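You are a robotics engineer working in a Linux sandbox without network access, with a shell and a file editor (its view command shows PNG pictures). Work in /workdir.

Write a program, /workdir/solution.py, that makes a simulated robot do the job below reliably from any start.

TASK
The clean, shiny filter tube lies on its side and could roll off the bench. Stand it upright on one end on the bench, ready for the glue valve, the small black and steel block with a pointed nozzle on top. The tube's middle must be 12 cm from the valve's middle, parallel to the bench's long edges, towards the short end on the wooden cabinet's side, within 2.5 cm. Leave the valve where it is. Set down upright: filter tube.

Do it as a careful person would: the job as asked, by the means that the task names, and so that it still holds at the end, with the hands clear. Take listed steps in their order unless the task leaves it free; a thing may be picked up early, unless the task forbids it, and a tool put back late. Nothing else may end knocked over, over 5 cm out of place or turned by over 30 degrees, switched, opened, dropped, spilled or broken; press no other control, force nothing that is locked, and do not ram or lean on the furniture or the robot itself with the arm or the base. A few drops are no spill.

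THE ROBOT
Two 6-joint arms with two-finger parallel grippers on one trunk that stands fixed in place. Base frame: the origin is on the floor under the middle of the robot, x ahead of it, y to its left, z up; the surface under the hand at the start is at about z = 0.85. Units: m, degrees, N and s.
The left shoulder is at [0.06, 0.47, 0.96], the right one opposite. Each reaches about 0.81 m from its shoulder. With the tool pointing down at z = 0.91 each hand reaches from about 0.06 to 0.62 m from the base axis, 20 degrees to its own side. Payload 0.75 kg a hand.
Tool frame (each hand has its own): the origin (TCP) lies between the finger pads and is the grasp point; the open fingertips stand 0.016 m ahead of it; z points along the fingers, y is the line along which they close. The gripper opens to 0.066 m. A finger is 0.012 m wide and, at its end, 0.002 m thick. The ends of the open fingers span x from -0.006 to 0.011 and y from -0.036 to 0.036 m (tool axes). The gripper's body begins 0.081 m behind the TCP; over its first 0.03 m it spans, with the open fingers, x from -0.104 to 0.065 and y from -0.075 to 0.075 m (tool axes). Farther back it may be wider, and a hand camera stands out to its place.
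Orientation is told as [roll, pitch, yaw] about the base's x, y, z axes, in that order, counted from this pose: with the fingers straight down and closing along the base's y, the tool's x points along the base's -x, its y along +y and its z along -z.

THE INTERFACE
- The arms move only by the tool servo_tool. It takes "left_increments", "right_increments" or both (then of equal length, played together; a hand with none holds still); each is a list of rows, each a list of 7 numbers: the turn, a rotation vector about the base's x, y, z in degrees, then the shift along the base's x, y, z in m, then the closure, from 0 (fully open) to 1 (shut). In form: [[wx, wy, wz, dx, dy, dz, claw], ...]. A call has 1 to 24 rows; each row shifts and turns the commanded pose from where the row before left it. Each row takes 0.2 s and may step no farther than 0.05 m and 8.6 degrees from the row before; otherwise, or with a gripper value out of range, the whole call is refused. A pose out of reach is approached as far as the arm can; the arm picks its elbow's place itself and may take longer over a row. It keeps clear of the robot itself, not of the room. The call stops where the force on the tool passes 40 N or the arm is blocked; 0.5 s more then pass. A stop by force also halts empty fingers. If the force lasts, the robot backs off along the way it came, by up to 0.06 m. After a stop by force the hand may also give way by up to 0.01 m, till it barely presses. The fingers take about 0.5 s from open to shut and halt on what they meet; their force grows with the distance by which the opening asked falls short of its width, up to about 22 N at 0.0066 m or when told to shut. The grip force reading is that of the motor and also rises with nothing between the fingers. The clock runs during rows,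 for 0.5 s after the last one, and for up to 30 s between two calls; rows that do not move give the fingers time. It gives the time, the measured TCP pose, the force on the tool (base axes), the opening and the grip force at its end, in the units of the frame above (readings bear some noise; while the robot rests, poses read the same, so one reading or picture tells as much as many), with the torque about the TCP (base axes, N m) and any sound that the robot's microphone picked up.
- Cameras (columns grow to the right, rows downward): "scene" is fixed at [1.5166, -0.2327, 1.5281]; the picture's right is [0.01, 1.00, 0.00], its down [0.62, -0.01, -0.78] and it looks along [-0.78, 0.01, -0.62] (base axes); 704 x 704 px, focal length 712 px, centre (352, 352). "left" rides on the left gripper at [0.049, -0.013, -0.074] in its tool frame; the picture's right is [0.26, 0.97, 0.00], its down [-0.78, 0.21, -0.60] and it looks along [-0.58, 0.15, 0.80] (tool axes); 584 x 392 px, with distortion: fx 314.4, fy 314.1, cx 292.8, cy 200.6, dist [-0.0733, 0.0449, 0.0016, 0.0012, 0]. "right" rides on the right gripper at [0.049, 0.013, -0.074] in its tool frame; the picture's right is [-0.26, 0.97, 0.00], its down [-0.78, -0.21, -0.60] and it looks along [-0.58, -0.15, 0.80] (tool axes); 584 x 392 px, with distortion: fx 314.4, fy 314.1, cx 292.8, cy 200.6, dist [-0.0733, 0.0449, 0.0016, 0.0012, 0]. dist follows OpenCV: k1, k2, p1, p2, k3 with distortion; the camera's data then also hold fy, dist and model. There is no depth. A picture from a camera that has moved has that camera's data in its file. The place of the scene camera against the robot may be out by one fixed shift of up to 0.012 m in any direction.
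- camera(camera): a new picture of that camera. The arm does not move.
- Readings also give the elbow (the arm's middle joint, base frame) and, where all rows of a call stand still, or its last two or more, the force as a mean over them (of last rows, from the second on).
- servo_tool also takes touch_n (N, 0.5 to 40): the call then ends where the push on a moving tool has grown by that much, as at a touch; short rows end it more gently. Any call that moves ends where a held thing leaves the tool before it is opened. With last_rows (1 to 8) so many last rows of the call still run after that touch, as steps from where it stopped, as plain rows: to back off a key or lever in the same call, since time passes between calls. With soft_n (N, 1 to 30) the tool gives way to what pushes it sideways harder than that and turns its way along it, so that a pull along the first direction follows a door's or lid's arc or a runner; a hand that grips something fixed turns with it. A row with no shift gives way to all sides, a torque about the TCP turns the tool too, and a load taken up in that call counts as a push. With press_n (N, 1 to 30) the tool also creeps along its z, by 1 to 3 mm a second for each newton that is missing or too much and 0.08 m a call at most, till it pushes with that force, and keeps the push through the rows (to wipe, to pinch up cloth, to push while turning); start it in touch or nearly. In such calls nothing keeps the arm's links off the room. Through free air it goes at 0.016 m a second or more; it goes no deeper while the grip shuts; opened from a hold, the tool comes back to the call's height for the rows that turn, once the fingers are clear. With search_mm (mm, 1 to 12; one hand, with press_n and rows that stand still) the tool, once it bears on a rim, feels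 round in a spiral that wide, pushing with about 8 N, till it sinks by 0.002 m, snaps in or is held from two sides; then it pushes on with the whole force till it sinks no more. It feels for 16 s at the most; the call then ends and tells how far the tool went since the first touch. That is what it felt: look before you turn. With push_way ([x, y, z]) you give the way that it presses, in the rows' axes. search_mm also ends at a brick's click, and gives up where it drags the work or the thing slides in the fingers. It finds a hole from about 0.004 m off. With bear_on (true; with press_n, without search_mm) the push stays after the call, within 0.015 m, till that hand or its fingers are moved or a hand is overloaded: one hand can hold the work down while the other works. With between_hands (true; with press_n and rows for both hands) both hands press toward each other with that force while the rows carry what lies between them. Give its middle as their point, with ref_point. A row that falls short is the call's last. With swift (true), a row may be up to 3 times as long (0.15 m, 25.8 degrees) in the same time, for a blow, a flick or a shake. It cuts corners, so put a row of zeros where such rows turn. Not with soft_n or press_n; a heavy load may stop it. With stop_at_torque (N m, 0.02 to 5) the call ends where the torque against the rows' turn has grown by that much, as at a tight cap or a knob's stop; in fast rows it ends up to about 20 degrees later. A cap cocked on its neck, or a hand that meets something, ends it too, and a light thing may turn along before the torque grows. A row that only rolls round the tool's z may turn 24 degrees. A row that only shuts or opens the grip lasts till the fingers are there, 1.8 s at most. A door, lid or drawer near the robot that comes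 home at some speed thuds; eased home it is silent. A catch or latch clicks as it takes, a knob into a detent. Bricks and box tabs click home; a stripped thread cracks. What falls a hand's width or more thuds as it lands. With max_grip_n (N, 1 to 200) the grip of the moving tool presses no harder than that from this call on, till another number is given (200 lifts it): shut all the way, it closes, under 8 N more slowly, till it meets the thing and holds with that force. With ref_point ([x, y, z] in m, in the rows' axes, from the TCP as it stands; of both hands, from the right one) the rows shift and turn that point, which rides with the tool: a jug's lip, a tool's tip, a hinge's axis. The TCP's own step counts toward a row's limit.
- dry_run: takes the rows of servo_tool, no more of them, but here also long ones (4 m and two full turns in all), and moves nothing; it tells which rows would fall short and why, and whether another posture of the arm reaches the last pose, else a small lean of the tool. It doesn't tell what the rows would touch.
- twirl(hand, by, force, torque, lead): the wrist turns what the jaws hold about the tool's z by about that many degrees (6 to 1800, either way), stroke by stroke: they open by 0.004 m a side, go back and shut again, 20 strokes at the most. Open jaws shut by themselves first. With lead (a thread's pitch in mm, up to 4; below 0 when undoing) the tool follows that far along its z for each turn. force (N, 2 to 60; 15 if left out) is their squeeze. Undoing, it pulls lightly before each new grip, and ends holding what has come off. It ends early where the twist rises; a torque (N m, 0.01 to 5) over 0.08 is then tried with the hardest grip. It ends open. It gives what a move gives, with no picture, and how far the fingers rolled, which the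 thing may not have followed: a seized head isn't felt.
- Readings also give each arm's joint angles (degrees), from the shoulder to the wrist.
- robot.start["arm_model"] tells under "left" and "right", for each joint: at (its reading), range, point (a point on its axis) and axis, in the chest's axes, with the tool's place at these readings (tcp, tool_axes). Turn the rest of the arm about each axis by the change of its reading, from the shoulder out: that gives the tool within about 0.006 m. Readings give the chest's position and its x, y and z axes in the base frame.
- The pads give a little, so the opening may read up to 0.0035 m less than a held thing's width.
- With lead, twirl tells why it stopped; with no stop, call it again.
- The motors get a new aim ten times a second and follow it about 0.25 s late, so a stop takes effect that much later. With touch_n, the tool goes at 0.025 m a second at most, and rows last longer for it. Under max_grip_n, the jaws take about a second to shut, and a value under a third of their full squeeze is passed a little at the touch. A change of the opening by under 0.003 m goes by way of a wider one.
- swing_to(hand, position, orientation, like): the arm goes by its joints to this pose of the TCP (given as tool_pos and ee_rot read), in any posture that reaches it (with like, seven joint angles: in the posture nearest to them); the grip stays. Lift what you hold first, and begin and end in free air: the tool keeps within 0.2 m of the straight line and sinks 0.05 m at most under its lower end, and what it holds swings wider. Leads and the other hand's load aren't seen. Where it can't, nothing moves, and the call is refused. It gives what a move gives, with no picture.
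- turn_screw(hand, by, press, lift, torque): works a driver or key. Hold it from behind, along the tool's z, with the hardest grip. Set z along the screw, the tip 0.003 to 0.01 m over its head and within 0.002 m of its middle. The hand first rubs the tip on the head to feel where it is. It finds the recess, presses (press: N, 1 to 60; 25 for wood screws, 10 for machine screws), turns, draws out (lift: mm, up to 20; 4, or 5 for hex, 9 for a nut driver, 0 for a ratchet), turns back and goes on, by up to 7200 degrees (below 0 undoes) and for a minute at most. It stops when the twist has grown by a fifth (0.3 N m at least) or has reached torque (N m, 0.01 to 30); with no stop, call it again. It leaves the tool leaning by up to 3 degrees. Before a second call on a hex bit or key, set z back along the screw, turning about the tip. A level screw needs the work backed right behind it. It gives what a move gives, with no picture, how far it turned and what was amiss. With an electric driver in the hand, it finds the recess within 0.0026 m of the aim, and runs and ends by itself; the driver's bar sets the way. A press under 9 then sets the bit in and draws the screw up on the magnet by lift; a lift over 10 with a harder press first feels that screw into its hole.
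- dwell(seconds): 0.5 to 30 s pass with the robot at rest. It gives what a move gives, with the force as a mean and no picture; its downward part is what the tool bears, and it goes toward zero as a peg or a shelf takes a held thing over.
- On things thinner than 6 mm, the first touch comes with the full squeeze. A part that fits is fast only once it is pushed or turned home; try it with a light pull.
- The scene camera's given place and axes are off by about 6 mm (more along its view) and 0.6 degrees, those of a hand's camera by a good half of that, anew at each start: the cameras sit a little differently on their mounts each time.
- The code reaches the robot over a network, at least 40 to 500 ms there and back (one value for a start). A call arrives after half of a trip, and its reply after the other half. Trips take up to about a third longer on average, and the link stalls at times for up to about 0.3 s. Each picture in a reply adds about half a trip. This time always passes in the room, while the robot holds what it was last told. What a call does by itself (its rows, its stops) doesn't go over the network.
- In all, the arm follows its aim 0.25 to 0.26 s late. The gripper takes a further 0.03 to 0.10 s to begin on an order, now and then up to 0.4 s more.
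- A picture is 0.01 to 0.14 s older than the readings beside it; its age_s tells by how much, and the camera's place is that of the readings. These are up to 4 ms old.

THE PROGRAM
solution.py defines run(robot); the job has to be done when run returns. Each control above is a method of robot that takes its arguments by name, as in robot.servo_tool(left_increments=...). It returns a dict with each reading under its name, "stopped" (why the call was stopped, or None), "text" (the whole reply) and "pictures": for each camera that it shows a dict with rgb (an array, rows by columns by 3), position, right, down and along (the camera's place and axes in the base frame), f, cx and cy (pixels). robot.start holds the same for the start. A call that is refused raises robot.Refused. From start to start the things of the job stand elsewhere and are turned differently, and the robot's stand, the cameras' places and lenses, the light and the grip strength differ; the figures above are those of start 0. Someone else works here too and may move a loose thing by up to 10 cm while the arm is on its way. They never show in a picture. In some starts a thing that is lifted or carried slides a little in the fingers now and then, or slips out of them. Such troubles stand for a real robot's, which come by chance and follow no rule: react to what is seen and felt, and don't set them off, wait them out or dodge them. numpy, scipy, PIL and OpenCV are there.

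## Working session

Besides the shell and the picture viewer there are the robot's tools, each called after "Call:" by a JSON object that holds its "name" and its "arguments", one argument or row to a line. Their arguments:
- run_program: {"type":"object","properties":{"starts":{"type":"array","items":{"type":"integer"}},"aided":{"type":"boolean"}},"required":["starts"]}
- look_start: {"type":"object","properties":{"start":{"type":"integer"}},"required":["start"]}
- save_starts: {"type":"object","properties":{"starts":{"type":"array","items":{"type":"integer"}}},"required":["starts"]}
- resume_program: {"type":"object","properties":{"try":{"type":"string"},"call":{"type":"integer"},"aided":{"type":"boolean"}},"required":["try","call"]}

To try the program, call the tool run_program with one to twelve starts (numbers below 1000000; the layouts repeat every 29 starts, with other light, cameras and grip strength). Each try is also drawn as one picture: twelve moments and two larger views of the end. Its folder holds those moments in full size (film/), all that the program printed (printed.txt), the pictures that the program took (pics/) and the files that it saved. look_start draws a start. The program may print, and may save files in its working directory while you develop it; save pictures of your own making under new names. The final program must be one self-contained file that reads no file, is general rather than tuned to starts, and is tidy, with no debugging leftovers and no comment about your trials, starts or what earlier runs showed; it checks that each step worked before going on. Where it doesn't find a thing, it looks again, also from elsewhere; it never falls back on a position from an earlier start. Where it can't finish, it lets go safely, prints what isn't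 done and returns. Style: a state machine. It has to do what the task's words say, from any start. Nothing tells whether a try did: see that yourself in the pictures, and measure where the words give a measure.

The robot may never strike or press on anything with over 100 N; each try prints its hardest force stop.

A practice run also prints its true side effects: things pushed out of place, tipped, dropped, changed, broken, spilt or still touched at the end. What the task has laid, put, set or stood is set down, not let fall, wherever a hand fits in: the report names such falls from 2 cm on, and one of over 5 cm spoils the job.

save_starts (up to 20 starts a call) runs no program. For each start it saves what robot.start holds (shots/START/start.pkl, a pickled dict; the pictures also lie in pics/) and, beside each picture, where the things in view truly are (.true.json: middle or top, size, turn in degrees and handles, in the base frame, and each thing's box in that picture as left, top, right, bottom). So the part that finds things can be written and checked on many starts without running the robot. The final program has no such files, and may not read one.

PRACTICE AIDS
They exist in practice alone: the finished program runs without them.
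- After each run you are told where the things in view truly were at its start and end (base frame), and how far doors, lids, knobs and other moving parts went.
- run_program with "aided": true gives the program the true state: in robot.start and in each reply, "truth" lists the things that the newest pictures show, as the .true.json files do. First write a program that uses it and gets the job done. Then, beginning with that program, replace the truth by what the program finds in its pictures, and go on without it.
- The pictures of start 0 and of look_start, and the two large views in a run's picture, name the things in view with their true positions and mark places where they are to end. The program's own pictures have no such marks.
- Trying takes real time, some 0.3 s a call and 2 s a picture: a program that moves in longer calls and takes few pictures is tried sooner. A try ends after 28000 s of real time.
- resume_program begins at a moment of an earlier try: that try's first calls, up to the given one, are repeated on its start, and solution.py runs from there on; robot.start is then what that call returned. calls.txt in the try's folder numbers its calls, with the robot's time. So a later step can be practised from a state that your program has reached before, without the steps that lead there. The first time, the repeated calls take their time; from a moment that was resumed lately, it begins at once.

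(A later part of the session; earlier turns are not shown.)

View /workdir/v/i.png

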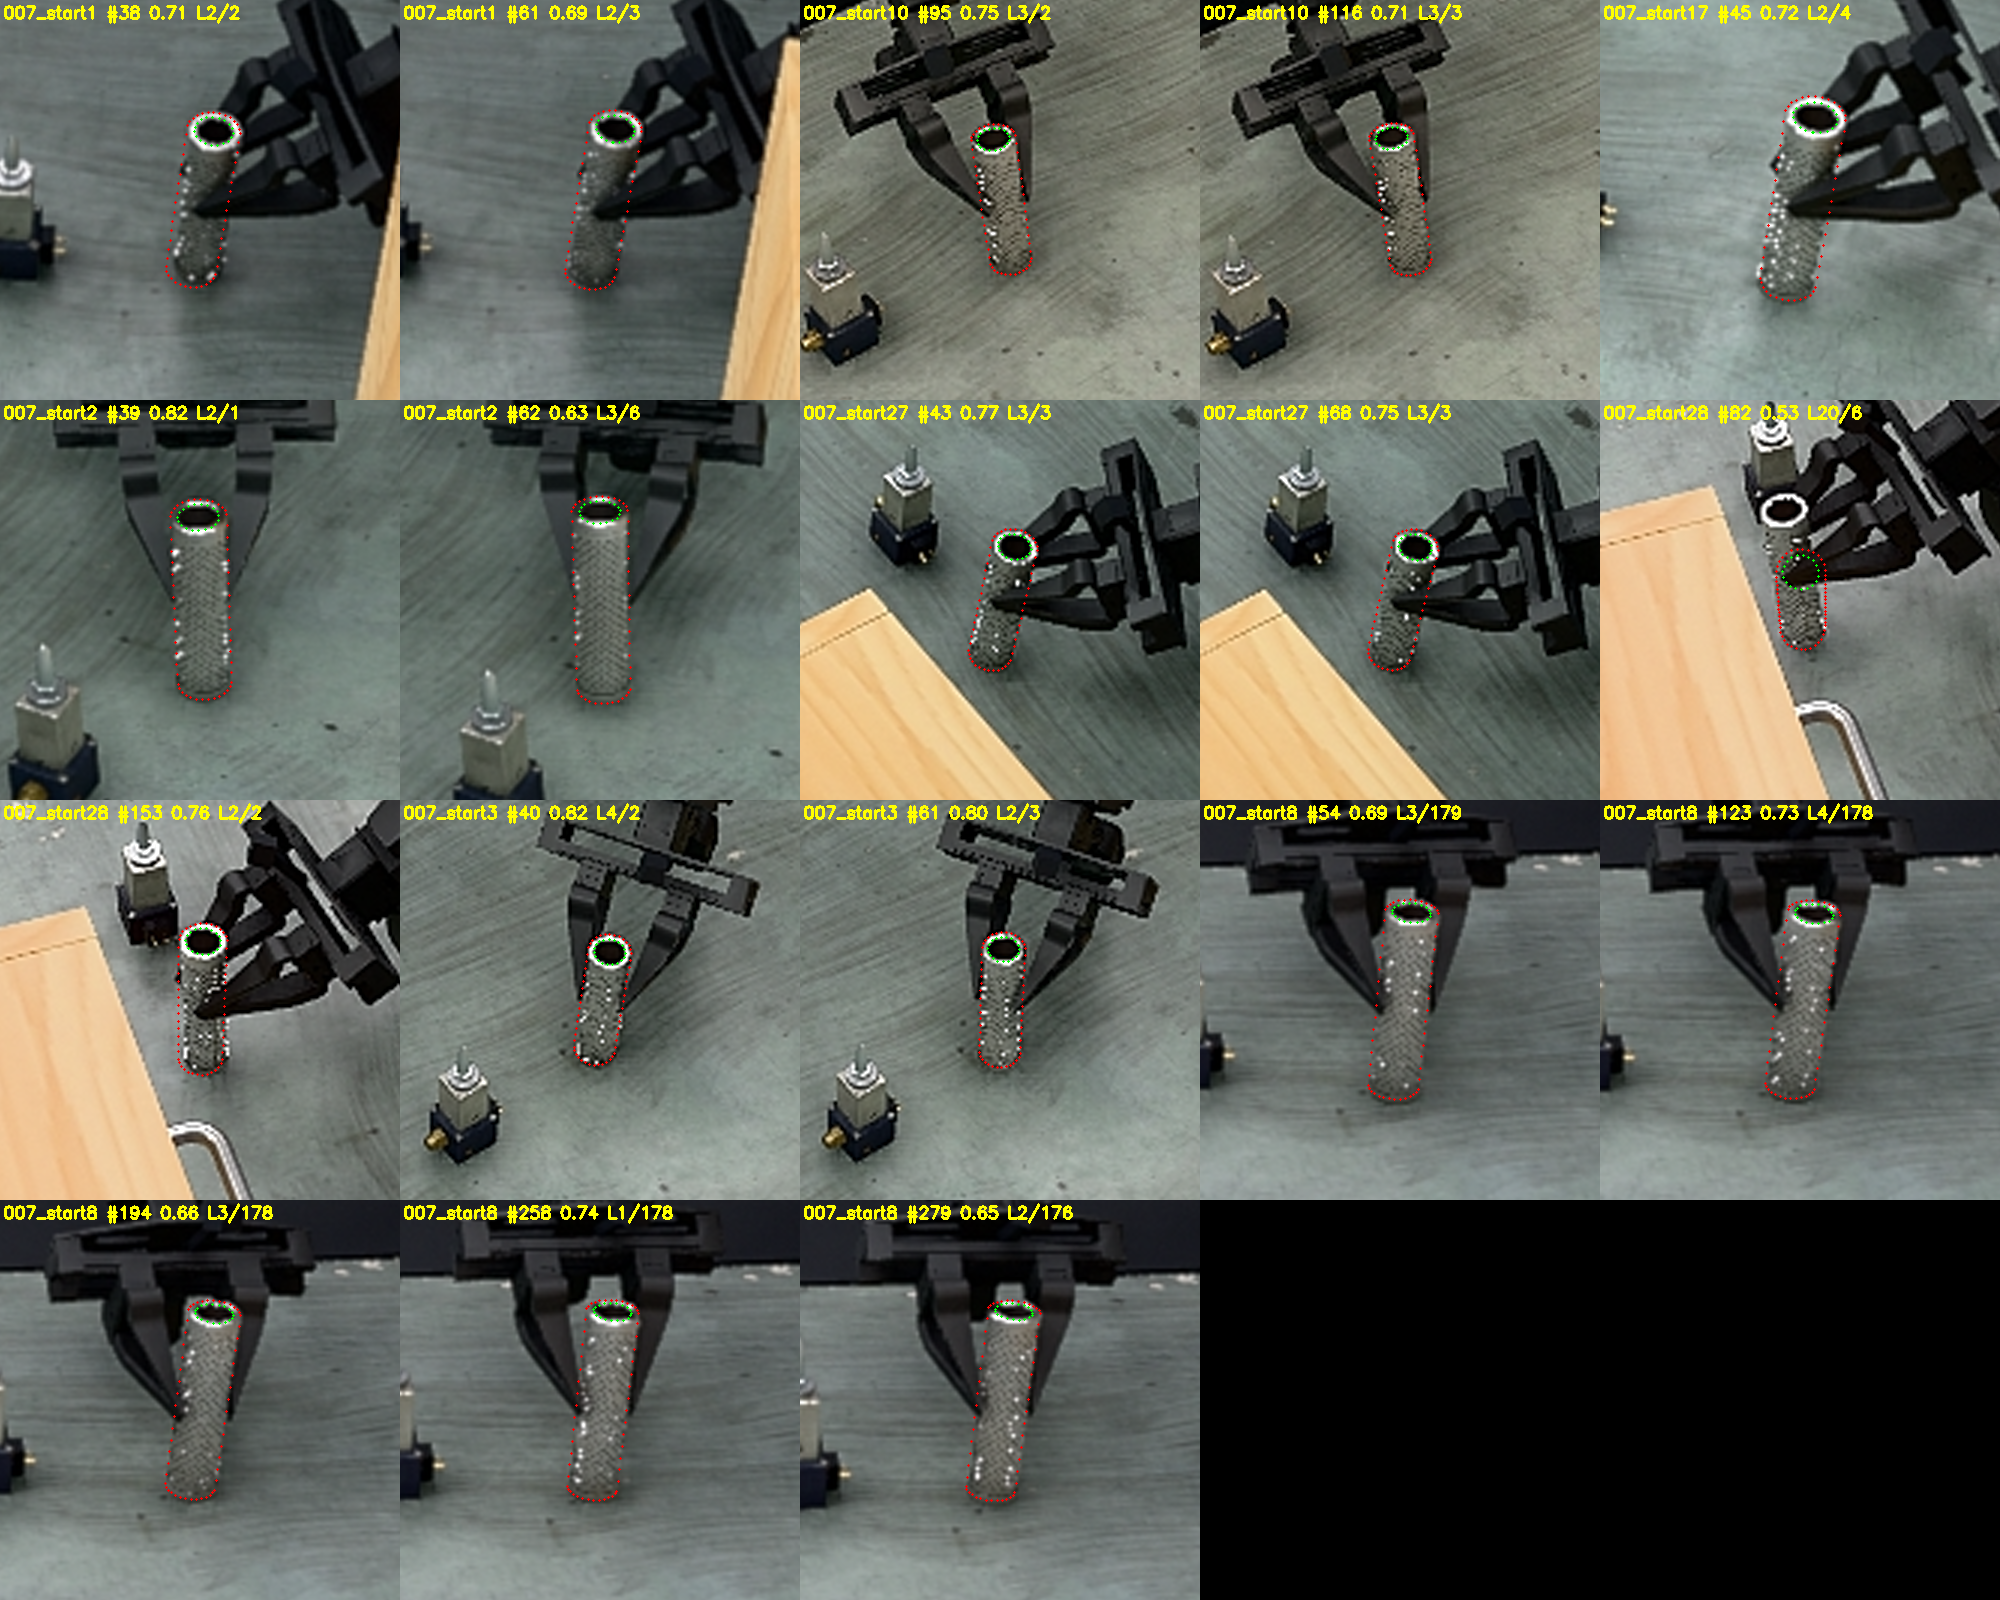

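```bash
cd /workdir; ls; wc -l src/*; cat build.sh; cat src/00_head.py src/10_see.py
```

```text
build.sh
dev.py
e1.py
e2.py
exp_common.py
kin.py
lg.py
logs.py
m2.py
mont.py
pics
runs
shots
show.py
solution.py
src
start0
t1.py
t10.py
t11.py
t12.py
t13.py
t2.py
t3.py
t4.py
t5.py
t6.py
t7.py
t8.py
t9.py
tab.py
tw_hand.py
v
viz.py
   79 src/00_head.py
  281 src/10_see.py
  185 src/20_arm.py
  113 src/30_plan.py
  272 src/40_job.py
  930 total
#!/bin/bash
# build.sh [final] [extra]
cd /workdir
if [ "$1" = final ]; then cat src/*.py > solution.py; else cat src/*.py dev.py $2 > solution.py; fi
python -c "import ast;ast.parse(open('solution.py').read())"
"""Stand the clean filter tube upright beside the glue valve.

The tube is gripped at a slant, so that about half a turn of the wrist brings it upright.
A hand camera guides the grip; the scene camera checks place and lean before the fingers open.
Where one arm cannot reach both tube and goal, the tube is first laid where an arm can.
"""
import contextlib
import enum
import functools
import itertools
from collections import namedtuple

import cv2
import numpy as np
from scipy.spatial.transform import Rotation

BENCH_Z = 0.85
WORK_AREA = ((0.28, 0.76), (-0.45, 0.45))
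TUBE_LENGTH, TUBE_RADIUS, BORE_RADIUS = 0.114, 0.0145, 0.0105
VALVE_BASE_HEIGHT, VALVE_BASE_RADIUS, VALVE_HEIGHT = 0.032, 0.021, 0.102
CABINET_HEIGHT = 0.37
GOAL_DISTANCE = 0.12

UP = np.array([0.0, 0.0, 1.0])
TOOL_DOWN = np.diag([-1.0, 1.0, -1.0])
TOOL_AHEAD = np.array([[0.0, 0.0, 1.0], [0.0, 1.0, 0.0], [-1.0, 0.0, 0.0]])

Pose = namedtuple("Pose", "point axes")
Tube = namedtuple("Tube", "middle axis")
Post = namedtuple("Post", "place radius height")


# ---------------------------------------------------------------- geometry

def norm(v):
    return np.linalg.norm(v, axis=-1)


def unit(v):
    return v / np.maximum(norm(v), 1e-9)[..., None]


def flat(v):
    return v * np.array([1.0, 1.0, 0.0])


def heading(degrees):
    a = np.radians(degrees)
    return np.stack([np.cos(a), np.sin(a), np.zeros_like(a)], -1)


def bearing(v):
    return np.degrees(np.arctan2(v[1], v[0]))


def angle_between_lines(a, b):
    return np.degrees(np.arccos(np.clip(np.abs(np.sum(a * b, -1)), 0.0, 1.0)))


def turn(axis, degrees):
    c, s = np.cos(np.radians(degrees)), np.sin(np.radians(degrees))
    return np.array({"x": [[1, 0, 0], [0, c, -s], [0, s, c]],
                     "y": [[c, 0, s], [0, 1, 0], [-s, 0, c]],
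                     "z": [[c, -s, 0], [s, c, 0], [0, 0, 1]]}[axis])


def rest_height(axis):
    """Height of the tube's middle when its lowest point is on the bench."""
    rise = np.minimum(np.abs(axis[..., 2]), 1.0)
    return BENCH_Z + rise * TUBE_LENGTH / 2 + np.sqrt(1 - rise ** 2) * TUBE_RADIUS


def resting(place, axis):
    return Tube(flat(place) + UP * rest_height(axis)[..., None], axis)


def is_standing(tube):
    return abs(tube.axis[2]) > 0.7


# ---------------------------------------------------------------- seeing

def blur(image, sigma):
    return cv2.GaussianBlur(image, (0, 0), sigma)


class View:
    """A picture as maps of brightness, redness and speckle, with the camera's geometry."""

    def __init__(self, picture):
        self.position = np.array(picture["position"], float)
        self.axes = np.array([picture[k] for k in ("right", "down", "along")], float)
        self.focal = np.array([picture["f"], picture.get("fy", picture["f"])])
        self.centre = np.array([picture["cx"], picture["cy"]])
        self.dist = picture.get("dist", np.zeros(5))
        rgb = picture["rgb"].astype(np.float32)
        self.size = np.array(rgb.shape[1::-1])

        pixels, inside = self.project(bench_grid(0.02))
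        u, v = pixels[inside].astype(int).T if inside.sum() > 20 else np.indices(self.size)[:, ::8, ::8].reshape(2, -1)
        grey = rgb.mean(2)
        lit = grey[v, u] > 0.5 * np.percentile(grey[v, u], 80)
        u, v = u[lit], v[lit]
        light = np.log(blur(grey, 0.6) / np.median(grey[v, u]) + 0.05)
        red = blur(np.log(rgb[..., 0] + 6) - np.log(rgb[..., 1] + 6), 0.7)
        red -= np.median(red[v, u])
        self.grey = np.uint8(grey)
        self.wood = cv2.morphologyEx(np.uint8((red > 0.13) & (light > -0.7)), cv2.MORPH_OPEN, np.ones((9, 9)))
        red = np.clip(red, -0.1, 0.14) * np.clip((light + 1.2) / 0.4, 0, 1)
        speckle = self._speckle(np.log(np.exp(light) + 0.5))
        speckle = np.clip(np.log(speckle / np.median(speckle[v, u]) + 1e-3), 0.0, 2.2)
        self.maps = np.dstack([light, red, speckle]).astype(np.float32)

    @staticmethod
    def _speckle(image):
        """Contrast in the direction that has least of it: high on holes, low on streaks and edges."""
        gy, gx = np.gradient(image)
        xx, xy, yy = (blur(a, 1.4) for a in (gx * gx, gx * gy, gy * gy))
        return np.sqrt(np.maximum((xx + yy) / 2 - np.hypot((xx - yy) / 2, xy), 1e-10))

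    def hide(self, mask):
        """Count these pixels as covered, as the robot's black parts are."""
        self.maps[mask > 0] = (-2.0, 0.0, 0.0)

    def hide_valve(self, valve):
        shape = Cylinders(valve[None] + UP * 0.04, UP[None], 0.08, VALVE_BASE_RADIUS, self.position)
        pixels, seen = self.project(shape.outline(2, 8)[0])
        if seen.any():
            self.hide(cv2.fillConvexPoly(np.zeros_like(self.wood), np.int32(pixels), 1))

    def to_bench(self, pixels):
        """Where the rays through pixels of an undistorted picture meet the bench's plane."""
        rays = np.append((pixels - self.centre) / self.focal, np.ones((len(pixels), 1)), 1) @ self.axes
        return self.position + rays * (BENCH_Z - self.position[2]) / np.minimum(rays[:, 2:], -1e-3)

    def project(self, points):
        """Pixels of points, and whether they fall in the picture."""
        local = (points - self.position) @ self.axes.T
        xy = local[..., :2] / np.maximum(local[..., 2:], 1e-3)
        r2 = np.minimum(np.sum(xy * xy, -1, keepdims=True), 2.0)
        pixels = xy * (1 + self.dist[0] * r2 + self.dist[1] * r2 * r2) * self.focal + self.centre
        return pixels, self.contains(pixels) & (local[..., 2] > 0.01)

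    def contains(self, pixels):
        return np.all((pixels >= 2) & (pixels < self.size - 2), -1)

    def sample(self, pixels):
        """Brightness, redness and speckle at an array of pixels."""
        grid = np.clip(pixels, -9, 9999).astype(np.float32).reshape(len(pixels), -1, 2)
        values = cv2.remap(self.maps, grid, None, cv2.INTER_LINEAR, borderMode=cv2.BORDER_REPLICATE)
        return np.moveaxis(values.reshape(pixels.shape[:-1] + (3,)), -1, 0)

    def across(self, outline, reach):
        """The maps just inside and just outside closed outlines, and which points are in the picture."""
        pixels, seen = self.project(outline)
        along = unit(np.roll(pixels, -1, 1) - np.roll(pixels, 1, 1))
        outward = np.stack([along[..., 1], -along[..., 0]], -1)
        outward *= np.sign(np.sum(outward * (pixels - pixels.mean(1, keepdims=True)), (1, 2)))[:, None, None]
        width = np.maximum(reach * self.focal[0] / norm(outline - self.position), 2.0)[..., None]
        inner, outer = (sum(self.sample(pixels + side * k * width * outward) for k in (0.35, 1.0)) / 2
                        for side in (-1, 1))
        return inner, outer, seen


def bench_grid(step, area=WORK_AREA):
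    x, y = np.meshgrid(*(np.arange(low, high, step) for low, high in area))
    return np.stack([x.ravel(), y.ravel(), np.full(x.size, BENCH_Z)], -1)


class Cylinders:
    """A batch of equal cylinders as seen from an eye."""

    def __init__(self, middle, axis, length, radius, eye):
        height = np.sum((eye - middle) * axis, -1, keepdims=True)
        aside = eye - middle - height * axis
        self.middle, self.radius, self.half = middle, radius, length / 2
        self.axis = axis * np.where(height < 0, -1, 1)
        self.facing = (np.abs(height[:, 0]) - self.half) / norm(eye - middle - self.half * self.axis)
        self.front = unit(aside)
        self.side = np.cross(self.axis, self.front)
        self.tangent = np.arccos(np.minimum(radius / np.maximum(norm(aside), 1e-6), 0.9))[:, None]

    def points(self, along, angle, radius):
        """Points `along` half lengths towards the eye's end and `angle` round from the eye's side."""
        along, angle = np.broadcast_arrays(np.atleast_2d(along), np.atleast_2d(angle))
        return (self.middle[:, None] + (along * self.half)[..., None] * self.axis[:, None]
                + radius * (np.cos(angle)[..., None] * self.front[:, None]
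                            + np.sin(angle)[..., None] * self.side[:, None]))

    def outline(self, per_side, per_end):
        """The silhouette: one side, the near end, the other side, the far end."""
        line, arc = np.linspace(-0.9, 0.9, per_side), (np.arange(per_end) + 0.5) / per_end
        t = self.tangent
        near = np.where(self.facing[:, None] > 0, t + arc * 2 * (np.pi - t), t - arc * 2 * t)
        parts = ((line, t), (1.0, near), (-line, -t), (-1.0, arc * 2 * t - t))
        return np.concatenate([self.points(along, angle, self.radius) for along, angle in parts], 1)


def tube_score(view, middle, axis, reach):
    """How well tubes at these poses explain the picture, from about 0 to 1."""
    shape = Cylinders(middle, axis, TUBE_LENGTH, TUBE_RADIUS, view.position)
    inner, outer, seen = view.across(shape.outline(10, 6), reach * TUBE_RADIUS)
    edge = 0.55 * np.tanh((inner[1] - outer[1]) / 0.05) + 0.45 * np.tanh(inner[2] - outer[2])
    edge = np.where(seen & (outer[0] > -1.2), edge, 0.15).mean(1)

    pixels, seen = view.project(shape.points(np.tile(np.linspace(-0.8, 0.7, 7), 2),
                                             np.repeat([-0.4, 0.4], 7) * shape.tangent, TUBE_RADIUS))
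    light, _, speckle = view.sample(pixels)
    skin = np.where(seen & (light > -1.0), np.tanh(speckle - 0.6), 0.0).mean(1)

    rim = shape.points(1.0, np.linspace(0, 2 * np.pi, 16, endpoint=False), BORE_RADIUS)
    inner, outer, seen = view.across(rim, min(reach ** 1.7, 0.3) * TUBE_RADIUS)
    bore = np.where(seen, np.tanh((outer[0] - inner[0]) / 1.2), 0.0).mean(1)
    return 0.7 * edge + 0.3 * skin + 0.5 * np.clip(shape.facing * 1.5, 0, 1) * (bore - 0.3)


def valve_score(view, place, axis, reach):
    """How well valves at these places explain the picture: a lone black block under a lighter one."""
    shape = Cylinders(flat(place) + UP * (BENCH_Z + VALVE_BASE_HEIGHT / 2), axis,
                      VALVE_BASE_HEIGHT, VALVE_BASE_RADIUS, view.position)
    inner, outer, seen = view.across(shape.outline(5, 8), reach * VALVE_BASE_RADIUS * 0.7)
    edge = np.where(seen, np.tanh(outer[0] - inner[0]), 0.0)
    edge = np.delete(edge, np.s_[5:13], 1).mean(1)

    def darkness(points):
        pixels, seen = view.project(points)
        return np.where(seen, np.clip(-view.sample(pixels)[0] / 0.6 - 0.9, 0, 1), 0.3)

    base = darkness(shape.points(np.repeat([-0.5, 0.4], 4), np.tile([-0.9, -0.5, 0.5, 0.9], 2), 0.017)).mean(1)
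    top = darkness(shape.points(np.array([3.5, 4.5, 5.5]), 0.0, 0.0)).mean(1)
    beside = darkness(shape.points(0.0, np.linspace(-2.3, 2.3, 24), 0.06))
    beside = np.sort(beside, 1)[:, -4:].mean(1)
    pixels, _ = view.project(shape.points(np.array([2.8, 3.2, 3.6]), 0.0, 0.0))
    glint = np.tanh(view.sample(pixels)[2]).mean(1)
    return 0.5 * edge + 0.55 * base + 0.25 * glint - 0.3 * top - 0.25 * beside - 0.2


def refine(score, places, axes, spread, wobble, rounds=12):
    """Climb from the best pairs of places and axes by random steps that narrow round by round.

    A place is x, y and the height of the thing's lowest point; `spread` and `wobble` say
    how far place and axis are varied in each direction.
    """
    random = np.random.default_rng(0)
    place, axis = np.repeat(places, len(axes), 0), np.tile(axes, (len(places), 1))
    for stage in range(rounds):
        reach = max(0.75 * 0.82 ** stage, 0.2)
        values = np.concatenate([score(place[i:i + 3000], axis[i:i + 3000], reach)
                                 for i in range(0, len(place), 3000)])
        best = np.argsort(-values)[:max(40 - 6 * stage, 8)]
        if stage == rounds - 1:
            return place[best[0]], axis[best[0]], float(values[best[0]])
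        parents = np.concatenate([best, random.choice(best, 500)])
        scale = 0.75 ** stage * (np.arange(len(parents)) >= len(best))[:, None]
        place = place[parents] + random.normal(size=(len(parents), 3)) * scale * spread
        axis = unit(axis[parents] + random.normal(size=(len(parents), 3)) * scale * wobble)


def speckled_places(view, height):
    """The places of the work area that look most speckled at a height over the bench."""
    places = bench_grid(0.007)
    pixels, seen = view.project(places + UP * height)
    u, v = pixels[seen].astype(int).T
    return places[seen][np.argsort(-blur(view.maps[..., 2], 3.0)[v, u])[:1200]]


def find_tube(view, valve):
    """Search the work area for the tube, standing or lying. Gives the tube and its score."""
    def score(place, axis, reach):
        on_valve = valve is not None and norm(flat(place - valve.place)) < valve.radius + TUBE_RADIUS
        return tube_score(view, resting(place, axis).middle, axis, reach) - on_valve

    def search(axes, wobble):
        places = speckled_places(view, rest_height(axes[0]) - BENCH_Z)
        if not len(places):
            return None, 0.0
        place, axis, value = refine(score, places, axes, (0.004, 0.004, 0), wobble)
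        return resting(place, axis), value

    view.hide(view.wood)
    standing = search(UP[None], 0)
    if valve is not None:
        view.hide_valve(valve.place)
    lying = search(heading(np.arange(0, 180, 15.0)), (0.1, 0.1, 0))
    return max(standing, lying, key=lambda found: found[1])


def find_valve(view):
    """Search the work area for the valve. Gives its place on the bench and its score."""
    places = bench_grid(0.007)
    places = places[view.project(places)[1]]
    if not len(places):
        return None, 0.0
    place, _, value = refine(functools.partial(valve_score, view), places, UP[None], (0.004, 0.004, 0), 0, rounds=9)
    return place, value


def around(point, radius, step):
    """Places on the bench within a radius of a point."""
    places = bench_grid(step, [(c - radius, c + radius) for c in point[:2]])
    return places[norm(flat(places - point)) <= radius]


def fit_near_hand(view, guess, radius):
    """Fit a resting tube near a guess in a hand camera, whose own height and lean are uncertain."""
    def middle(place, axis):
        return resting(place, axis).middle + UP * (place[..., 2:] - BENCH_Z)

    def score(place, axis, reach):
        lean = angle_between_lines(axis, UP) - (0 if is_standing(guess) else 90)
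        doubt = 0.03 * ((place[:, 2] - BENCH_Z) / 0.025) ** 2 + 0.03 * (lean / 7) ** 2
        return tube_score(view, middle(place, axis), axis, reach) - doubt

    axes = UP[None] if is_standing(guess) else heading(bearing(guess.axis) + np.arange(0, 180, 15.0))
    places = around(guess.middle, radius, 0.008)
    places = np.concatenate([places + UP * rise for rise in (-0.012, 0, 0.012)])
    place, axis, value = refine(score, places, axes, 0.005, 0.08, rounds=16)
    return Tube(middle(place, axis), axis), value


def fit_on_foot(view, foot):
    """Fit a tube that stands, perhaps leaning, near a place. Gives the tube and its score."""
    def score(place, axis, reach):
        doubt = 0.02 * (angle_between_lines(axis, UP) / 20) ** 2
        return tube_score(view, resting(place, axis).middle, axis, reach) - doubt

    axes = unit(np.array([[x, y, 1.0] for x in (-0.25, 0, 0.25) for y in (-0.25, 0, 0.25)]))
    view.hide(view.wood)
    place, axis, value = refine(score, around(foot, 0.07, 0.007), axes, (0.004, 0.004, 0), (0.1, 0.1, 0), rounds=14)
    return resting(place, axis), value


def find_cabinet(view):
    """The wooden cabinet's footprint: the places over which a whole upright line looks like wood."""
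    places = bench_grid(0.01, ((0.4, 1.3), (-1.0, 1.0)))
    pixels, seen = view.project(places[:, None] + UP * np.linspace(0.01, CABINET_HEIGHT - 0.01, 8)[:, None])
    wood = cv2.morphologyEx(view.wood, cv2.MORPH_CLOSE, np.ones((15, 15)))
    count, labels, stats, _ = cv2.connectedComponentsWithStats(wood)
    if count < 2:
        return None
    rows, columns = np.nonzero(labels == 1 + np.argmax(stats[1:, cv2.CC_STAT_AREA]))
    wood = cv2.fillConvexPoly(np.zeros_like(wood), cv2.convexHull(np.int32(np.c_[columns, rows])), 1)
    u, v = np.moveaxis(np.where(seen[..., None], pixels, 0).astype(int), -1, 0)
    footprint = places[np.all((wood[v, u] > 0) | ~seen, 1) & seen[:, -1] & (seen.sum(1) >= 4)]
    return footprint if len(footprint) > 20 else None


def find_long_edge(view):
    """The direction of the bench's long edges, which run across the robot's front.

    The bench's edges and those of the furniture on it are all along or square to it.
    """
    lines = cv2.createLineSegmentDetector().detect(view.grey)[0].reshape(-1, 2, 2)
    lines = lines[norm(lines[:, 1] - lines[:, 0]) > 40]
    weights = norm(lines[:, 1] - lines[:, 0]) ** 2
    spans = view.to_bench(lines[:, 1]) - view.to_bench(lines[:, 0])
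    turns = np.arange(-30, 30, 0.2)
    misses = (bearing(spans.T) - turns[:, None] + 45) % 90 - 45
    return heading(90 + turns[np.argmax(np.exp(-(misses / 1.5) ** 2) @ weights)])
```

```bash
cd /workdir; cat src/20_arm.py src/30_plan.py
```

```text
# ---------------------------------------------------------------- moving

class Mishap(Exception):
    """A step did not work out."""


HAND_POINTS = np.array([(x, side * y, z) for side in (-1, 1) for x, y, z in (
    (0.003, 0.036, 0.016), (0.0, 0.045, -0.04), (0.065, 0.03, -0.07), (0.035, 0.075, -0.081),
    (-0.035, 0.075, -0.081), (-0.035, 0.075, -0.111), (-0.035, 0.025, -0.081), (-0.07, 0.035, -0.081),
    (-0.104, 0.035, -0.081), (-0.115, 0.035, -0.14), (0.04, 0.04, -0.15), (-0.04, 0.04, -0.2))])


def body_points(pose, hold=None):
    """Points on the outside of the hand, and under the tube that it holds."""
    points = pose.point + HAND_POINTS @ pose.axes.T
    if hold is None:
        return points
    tube = carried(pose, hold)
    spine = tube.middle + np.linspace(-0.5, 0.5, 4)[:, None] * TUBE_LENGTH * tube.axis
    return np.concatenate([points, spine - UP * TUBE_RADIUS * norm(flat(tube.axis))])


def carried(pose, hold):
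    """Where a held tube is; `hold` is the tube in the tool's frame."""
    return Tube(pose.point + pose.axes @ hold.middle, pose.axes @ hold.axis)


def shifted(pose, shift):
    return Pose(pose.point + shift, pose.axes)


def backed_off(pose, offset):
    return shifted(pose, pose.axes @ offset)


def spin_between(start, end):
    return Rotation.from_matrix(end.axes @ start.axes.T).as_rotvec(degrees=True)


class Linkage:
    """The kinematics of one arm. Its angles are swing, lean, dip, twist, bend and roll."""

    def __init__(self, model, chest):
        points = np.array(model["point"])
        self.shoulder = points[1] + chest
        self.upper, self.fore, self.hand = norm(np.diff([*points[1::2], model["tcp"]], axis=0))

    def pose_at(self, angles):
        swing, lean, dip, twist, bend, roll = angles
        plane = turn("z", swing)
        forearm = plane @ turn("y", dip)
        wrist = self.shoulder + plane @ turn("y", lean)[:, 2] * self.upper + forearm[:, 0] * self.fore
        axes = forearm @ turn("x", twist) @ turn("y", bend) @ turn("x", roll) @ TOOL_AHEAD
        return Pose(wrist + axes[:, 2] * self.hand, axes)

    def to_wrist(self, pose):
        return pose.point - pose.axes[:, 2] * self.hand - self.shoulder

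    def angles_for(self, pose):
        wrist = self.to_wrist(pose)
        reach = norm(wrist)
        swing, rise = bearing(wrist), np.degrees(np.arcsin(wrist[2] / reach))
        at_shoulder, at_wrist = (np.degrees(np.arccos(min((a * a + reach ** 2 - b * b) / (2 * a * reach), 1)))
                                 for a, b in ((self.upper, self.fore), (self.fore, self.upper)))
        dip = at_wrist - rise
        hand = (turn("z", swing) @ turn("y", dip)).T @ pose.axes @ TOOL_AHEAD.T
        return np.array([swing, 90 - rise - at_shoulder, dip, bearing((-hand[2, 0], hand[1, 0])),
                         np.degrees(np.arccos(np.clip(hand[0, 0], -1, 1))), bearing((hand[0, 2], hand[0, 1]))])

    def strain(self, poses):
        """How near a short stretch of poses comes to the arm's limits: 0 at ease, infinite beyond them."""
        reach = max(norm(self.to_wrist(pose)) for pose in poses)
        if reach > 0.596:
            return np.inf
        angles = np.array([self.angles_for(pose) for pose in poses])
        bend, roll = angles[:, 4], np.abs(angles[:, [3, 5]]).max()
        if bend.min() < 17 or bend.max() > 118 or roll > 168 or np.ptp(angles, axis=0).max() > 50:
            return np.inf
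        return np.sum(np.maximum([(reach - 0.55) / 0.03, (32 - bend.min()) / 11, (roll - 150) / 18], 0) ** 2)


class Arm:
    """One arm of the robot. Every move is counted from the pose that was last measured."""

    def __init__(self, robot, name):
        self.robot, self.name = robot, name
        self.reading = robot.start
        self.linkage = Linkage(robot.start["arm_model"][name], robot.start["chest position"])
        self.closure = 0.0
        inward = -np.sign(self.linkage.shoulder[1])
        self.home = Pose(self.linkage.shoulder + 0.2 * heading(30 * inward) + 0.11 * UP,
                         turn("z", 30 * inward) @ TOOL_DOWN)

    def read(self, key):
        return np.array(self.reading[f"{self.name}_{key}"])

    @property
    def pose(self):
        axes = Rotation.from_euler("xyz", self.read("ee_rot"), degrees=True).as_matrix() @ TOOL_DOWN
        return Pose(self.read("tool_pos"), axes)

    @property
    def holds_tube(self):
        return self.closure == 1.0 and abs(self.read("gripper_width") - 2 * TUBE_RADIUS) < 0.007

    def look(self):
        return View(self.robot.camera(camera=self.name)["pictures"][self.name])

    def send(self, steps):
        """Run steps of (turn, shift)."""
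        rows = [[*map(float, spin), *map(float, shift), self.closure] for spin, shift in steps]
        for first in range(0, len(rows), 24):
            self.reading = self.robot.servo_tool(**{f"{self.name}_increments": rows[first:first + 24]})
            if self.reading["stopped"]:
                raise Mishap(f"the {self.name} arm was stopped: {self.reading['stopped']}")
            if self.closure == 1.0 and not self.holds_tube:
                raise Mishap("the tube is not in the fingers")

    def nudge(self, shift):
        self.send([(np.zeros(3), shift)])

    def set_fingers(self, closure):
        self.closure = closure
        self.send([(np.zeros(3), np.zeros(3))] * 2)

    def follow(self, poses):
        steps = []
        for start, end in zip([self.pose] + poses, poses):
            spin, shift = spin_between(start, end), end.point - start.point
            count = int(max(norm(spin) / 7.5, norm(shift) / 0.03)) + 1
            steps += [(spin / count, shift / count)] * count
        self.send(steps)

    def move(self, target, tolerance=0.008, or_above=False):
        """Go straight to a pose, and make up for what the soft joints fall short."""
        for moves_left in range(4, -1, -1):
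            pose = self.pose
            aim = shifted(target, UP * max(pose.point[2] - target.point[2], 0)) if or_above else target
            miss = norm((aim.point - pose.point) * (1, 1, 0.5))
            if miss < (tolerance if moves_left else 0.02) and norm(spin_between(pose, aim)) < (2.5 if moves_left else 8):
                return
            if moves_left:
                self.follow([aim])
        raise Mishap(f"the {self.name} arm did not reach its aim")

    def travel(self, target, posts, hold=None):
        """Go to a pose joint by joint, lifted where the bench or a post would be too near."""
        start, end = (self.linkage.angles_for(pose) for pose in (self.pose, target))
        count = int(np.abs(end - start).max() / 5) + 2
        poses = [self.linkage.pose_at(angles) for angles in np.linspace(start, end, count)]
        points = np.array([body_points(pose, hold) for pose in poses])
        floor = np.full(points.shape[:2], BENCH_Z + (0.055 if hold is None else 0.025))
        for post in posts:
            beside = np.maximum(norm(flat(points - post.place)) - post.radius - 0.025, 0)
            floor = np.maximum(floor, BENCH_Z + post.height + 0.03 - 5 * beside)
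        needed = np.max(floor - points[..., 2], 1)
        apart = np.abs(np.arange(count) - np.arange(count)[:, None])
        lifts = np.maximum(np.max(needed - 0.008 * apart, 1), 0)
        poses = [shifted(pose, UP * lift) for pose, lift in zip(poses, lifts)]
        self.move(poses[0], 0.005, or_above=True)
        self.follow(poses[1:] + [target])
        self.move(target, 0.012, or_above=True)

    def touch_down(self, farthest):
        """Sink in small steps till the bench bears the hand or its load, then take the push off again.

        Friction stalls the joints too, so a stall counts only once the hand has been sinking freely
        and the force has grown beyond what it was then.
        """
        step, friction, wound = 0.004, None, 0.0
        heights = [self.pose.point[2]] * 3
        while heights[0] - heights[-1] < farthest and wound < 0.07:
            self.nudge(-UP * step)
            heights.append(self.pose.point[2])
            force = self.read("wrist_force")[2]
            wound = max(wound + step - (heights[-2] - heights[-1]), 0.0)
            if friction is None and heights[-3] - heights[-1] > 1.6 * step:
                friction = max(force, 5.0)
            stalled = friction is not None and heights[-4] - heights[-1] < 0.7 * step
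            if force > (friction or 6.0) + (3.3 if stalled else 7.0):
                self.nudge(UP * min(wound + 0.003, 0.018))
                return
        raise Mishap("the bench was not felt")


# ---------------------------------------------------------------- planning

FAR_LOOK, NEAR_LOOK = np.array([0.025, 0.0, -0.095]), np.array([0.01, 0.0, -0.053])
GRIP_DEPTH, GRIP_OFFSET = 0.005, 0.018
STANDING_SLANTS, STEEP_SLANTS = (45, 52, 60), (70, 80, 90)
RELAY_AREA, RELAY_COST = ((0.39, 0.52), (-0.09, 0.1)), 3.0

Way = namedtuple("Way", "cost arm hold tube approach")
NO_WAY = Way(np.inf, None, None, None, None)


def cheapest(ways):
    return min(ways, key=lambda way: way.cost, default=NO_WAY)


def slanted_hold(slant):
    """The tube in the tool's frame, gripped above its middle; its axis points to its foot."""
    axis = turn("y", -slant)[:, 2]
    return Tube(GRIP_DEPTH * UP + GRIP_OFFSET * axis, axis)


def hand_pose(way):
    """The hand's pose when it holds the tube of a way, coming at it along the way's approach."""
    def frame(axis, approach):
        across = unit(np.cross(axis, approach))
        return np.column_stack([axis, across, np.cross(across, axis)])

    axes = frame(way.tube.axis, way.approach) @ frame(way.hold.axis, UP).T
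    return Pose(way.tube.middle - axes @ way.hold.middle, axes)


class Planner:
    """Chooses arm, grip and place by a cost of strain, nearness to things and blocked sight."""

    def __init__(self, arms, valve, goal, cabinet, eye):
        self.arms, self.valve, self.goal, self.eye = arms, valve, goal, eye
        self.cabinet = cabinet.min(0), cabinet.max(0)
        self.angles = {arm: arm.linkage.angles_for(arm.pose) for arm in arms}
        self.standing = [self.best_way(arm, slanted_hold(slant), goal)
                         for arm in arms for slant in STANDING_SLANTS]

    def cost(self, way):
        pose = hand_pose(way)
        poses = (pose, backed_off(pose, FAR_LOOK))
        strain = way.arm.linkage.strain(poses)
        if strain == np.inf:
            return strain
        hand = body_points(pose)
        points = np.concatenate([body_points(pose, way.hold), body_points(poses[1])])
        gap = np.hypot(np.maximum(norm(flat(points - self.valve.place)) - self.valve.radius, 0),
                       np.maximum(points[:, 2] - BENCH_Z - self.valve.height, 0)).min()
        headroom = hand[np.abs(HAND_POINTS[:, 2]) > 0.05, 2].min() - BENCH_Z
        if gap < 0.008 or headroom < 0.012:
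            return np.inf
        to_cabinet = norm(flat(points - np.clip(points, *self.cabinet))).min()
        nearness = [(0.06 - gap) / 0.022, (0.045 - headroom) / 0.025, (0.04 - to_cabinet) / 0.03]
        travel = np.abs(way.arm.linkage.angles_for(pose) - self.angles[way.arm]).max()
        return (strain + np.sum(np.maximum(nearness, 0) ** 2) + 3.0 * self.hidden_share(way.tube, hand)
                + 0.002 * travel)

    def hidden_share(self, tube, hand):
        """How much of the tube and the valve the hand's body hides from the scene camera."""
        sights = np.array([*(tube.middle + tube.axis * k * TUBE_LENGTH for k in (-0.4, 0, 0.2, 0.45)),
                           self.valve.place + UP * 0.02])
        offsets = hand[np.abs(HAND_POINTS[:, 2]) > 0.05] - sights[:, None]
        rays = unit(self.eye - sights)[:, None]
        beside = norm(offsets - np.maximum(np.sum(offsets * rays, -1, keepdims=True), 0) * rays).min(1)
        return np.mean(np.clip((0.04 - beside) / 0.02, 0, 1))

    def best_way(self, arm, hold, tube):
        """The best way for an arm to have a resting tube in a given hold, to take it or to leave it."""
        if is_standing(tube):
            outward = bearing(tube.middle - arm.linkage.shoulder)
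            ways = [Way(0, arm, hold, Tube(tube.middle, -UP), heading(outward + aside))
                    for aside in range(-70, 71, 10)]
        else:
            ways = [Way(0, arm, hold, Tube(tube.middle, end * unit(flat(tube.axis))), -UP) for end in (1, -1)]
        return cheapest(way._replace(cost=self.cost(way)) for way in ways)

    def direct_grip(self, tube):
        """The best grip from which the same arm can stand the tube at the goal."""
        grips = ((self.best_way(end.arm, end.hold, tube), end) for end in self.standing if end.cost < np.inf)
        return cheapest(grip._replace(cost=grip.cost + end.cost) for grip, end in grips)

    def relay_places(self):
        """Good places to lay the tube on its way, with the cost of going on from there."""
        tubes = [resting(place, axis) for place in bench_grid(0.03, RELAY_AREA)
                 for axis in heading(np.arange(-75, 91, 15.0))]
        places = [(RELAY_COST + self.direct_grip(tube).cost, tube) for tube in tubes]
        return sorted((place for place in places if place[0] < np.inf), key=lambda place: place[0])

    def destination(self, arm, hold, start):
        """Where to take a held tube from `start`: upright to the goal, else flat to a relay place."""
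        best = self.best_way(arm, hold, self.goal)
        for onward, tube in self.relay_places if best.cost > RELAY_COST else ():
            if onward >= best.cost:
                break
            way = self.best_way(arm, hold, tube)
            best = cheapest([best, way._replace(cost=way.cost + onward + 2 * norm(flat(tube.middle - start)))])
        return best

    def grip(self, tube):
        """The best way to pick the tube up, counting what has to follow."""
        best = self.direct_grip(tube)
        for arm, slant in itertools.product(self.arms, STANDING_SLANTS + STEEP_SLANTS):
            grip = self.best_way(arm, slanted_hold(slant), tube)
            if grip.cost + RELAY_COST < best.cost:
                onward = self.destination(arm, grip.hold, tube.middle).cost + 0.01 * abs(slant - 52)
                best = cheapest([best, grip._replace(cost=grip.cost + onward)])
        return best
```

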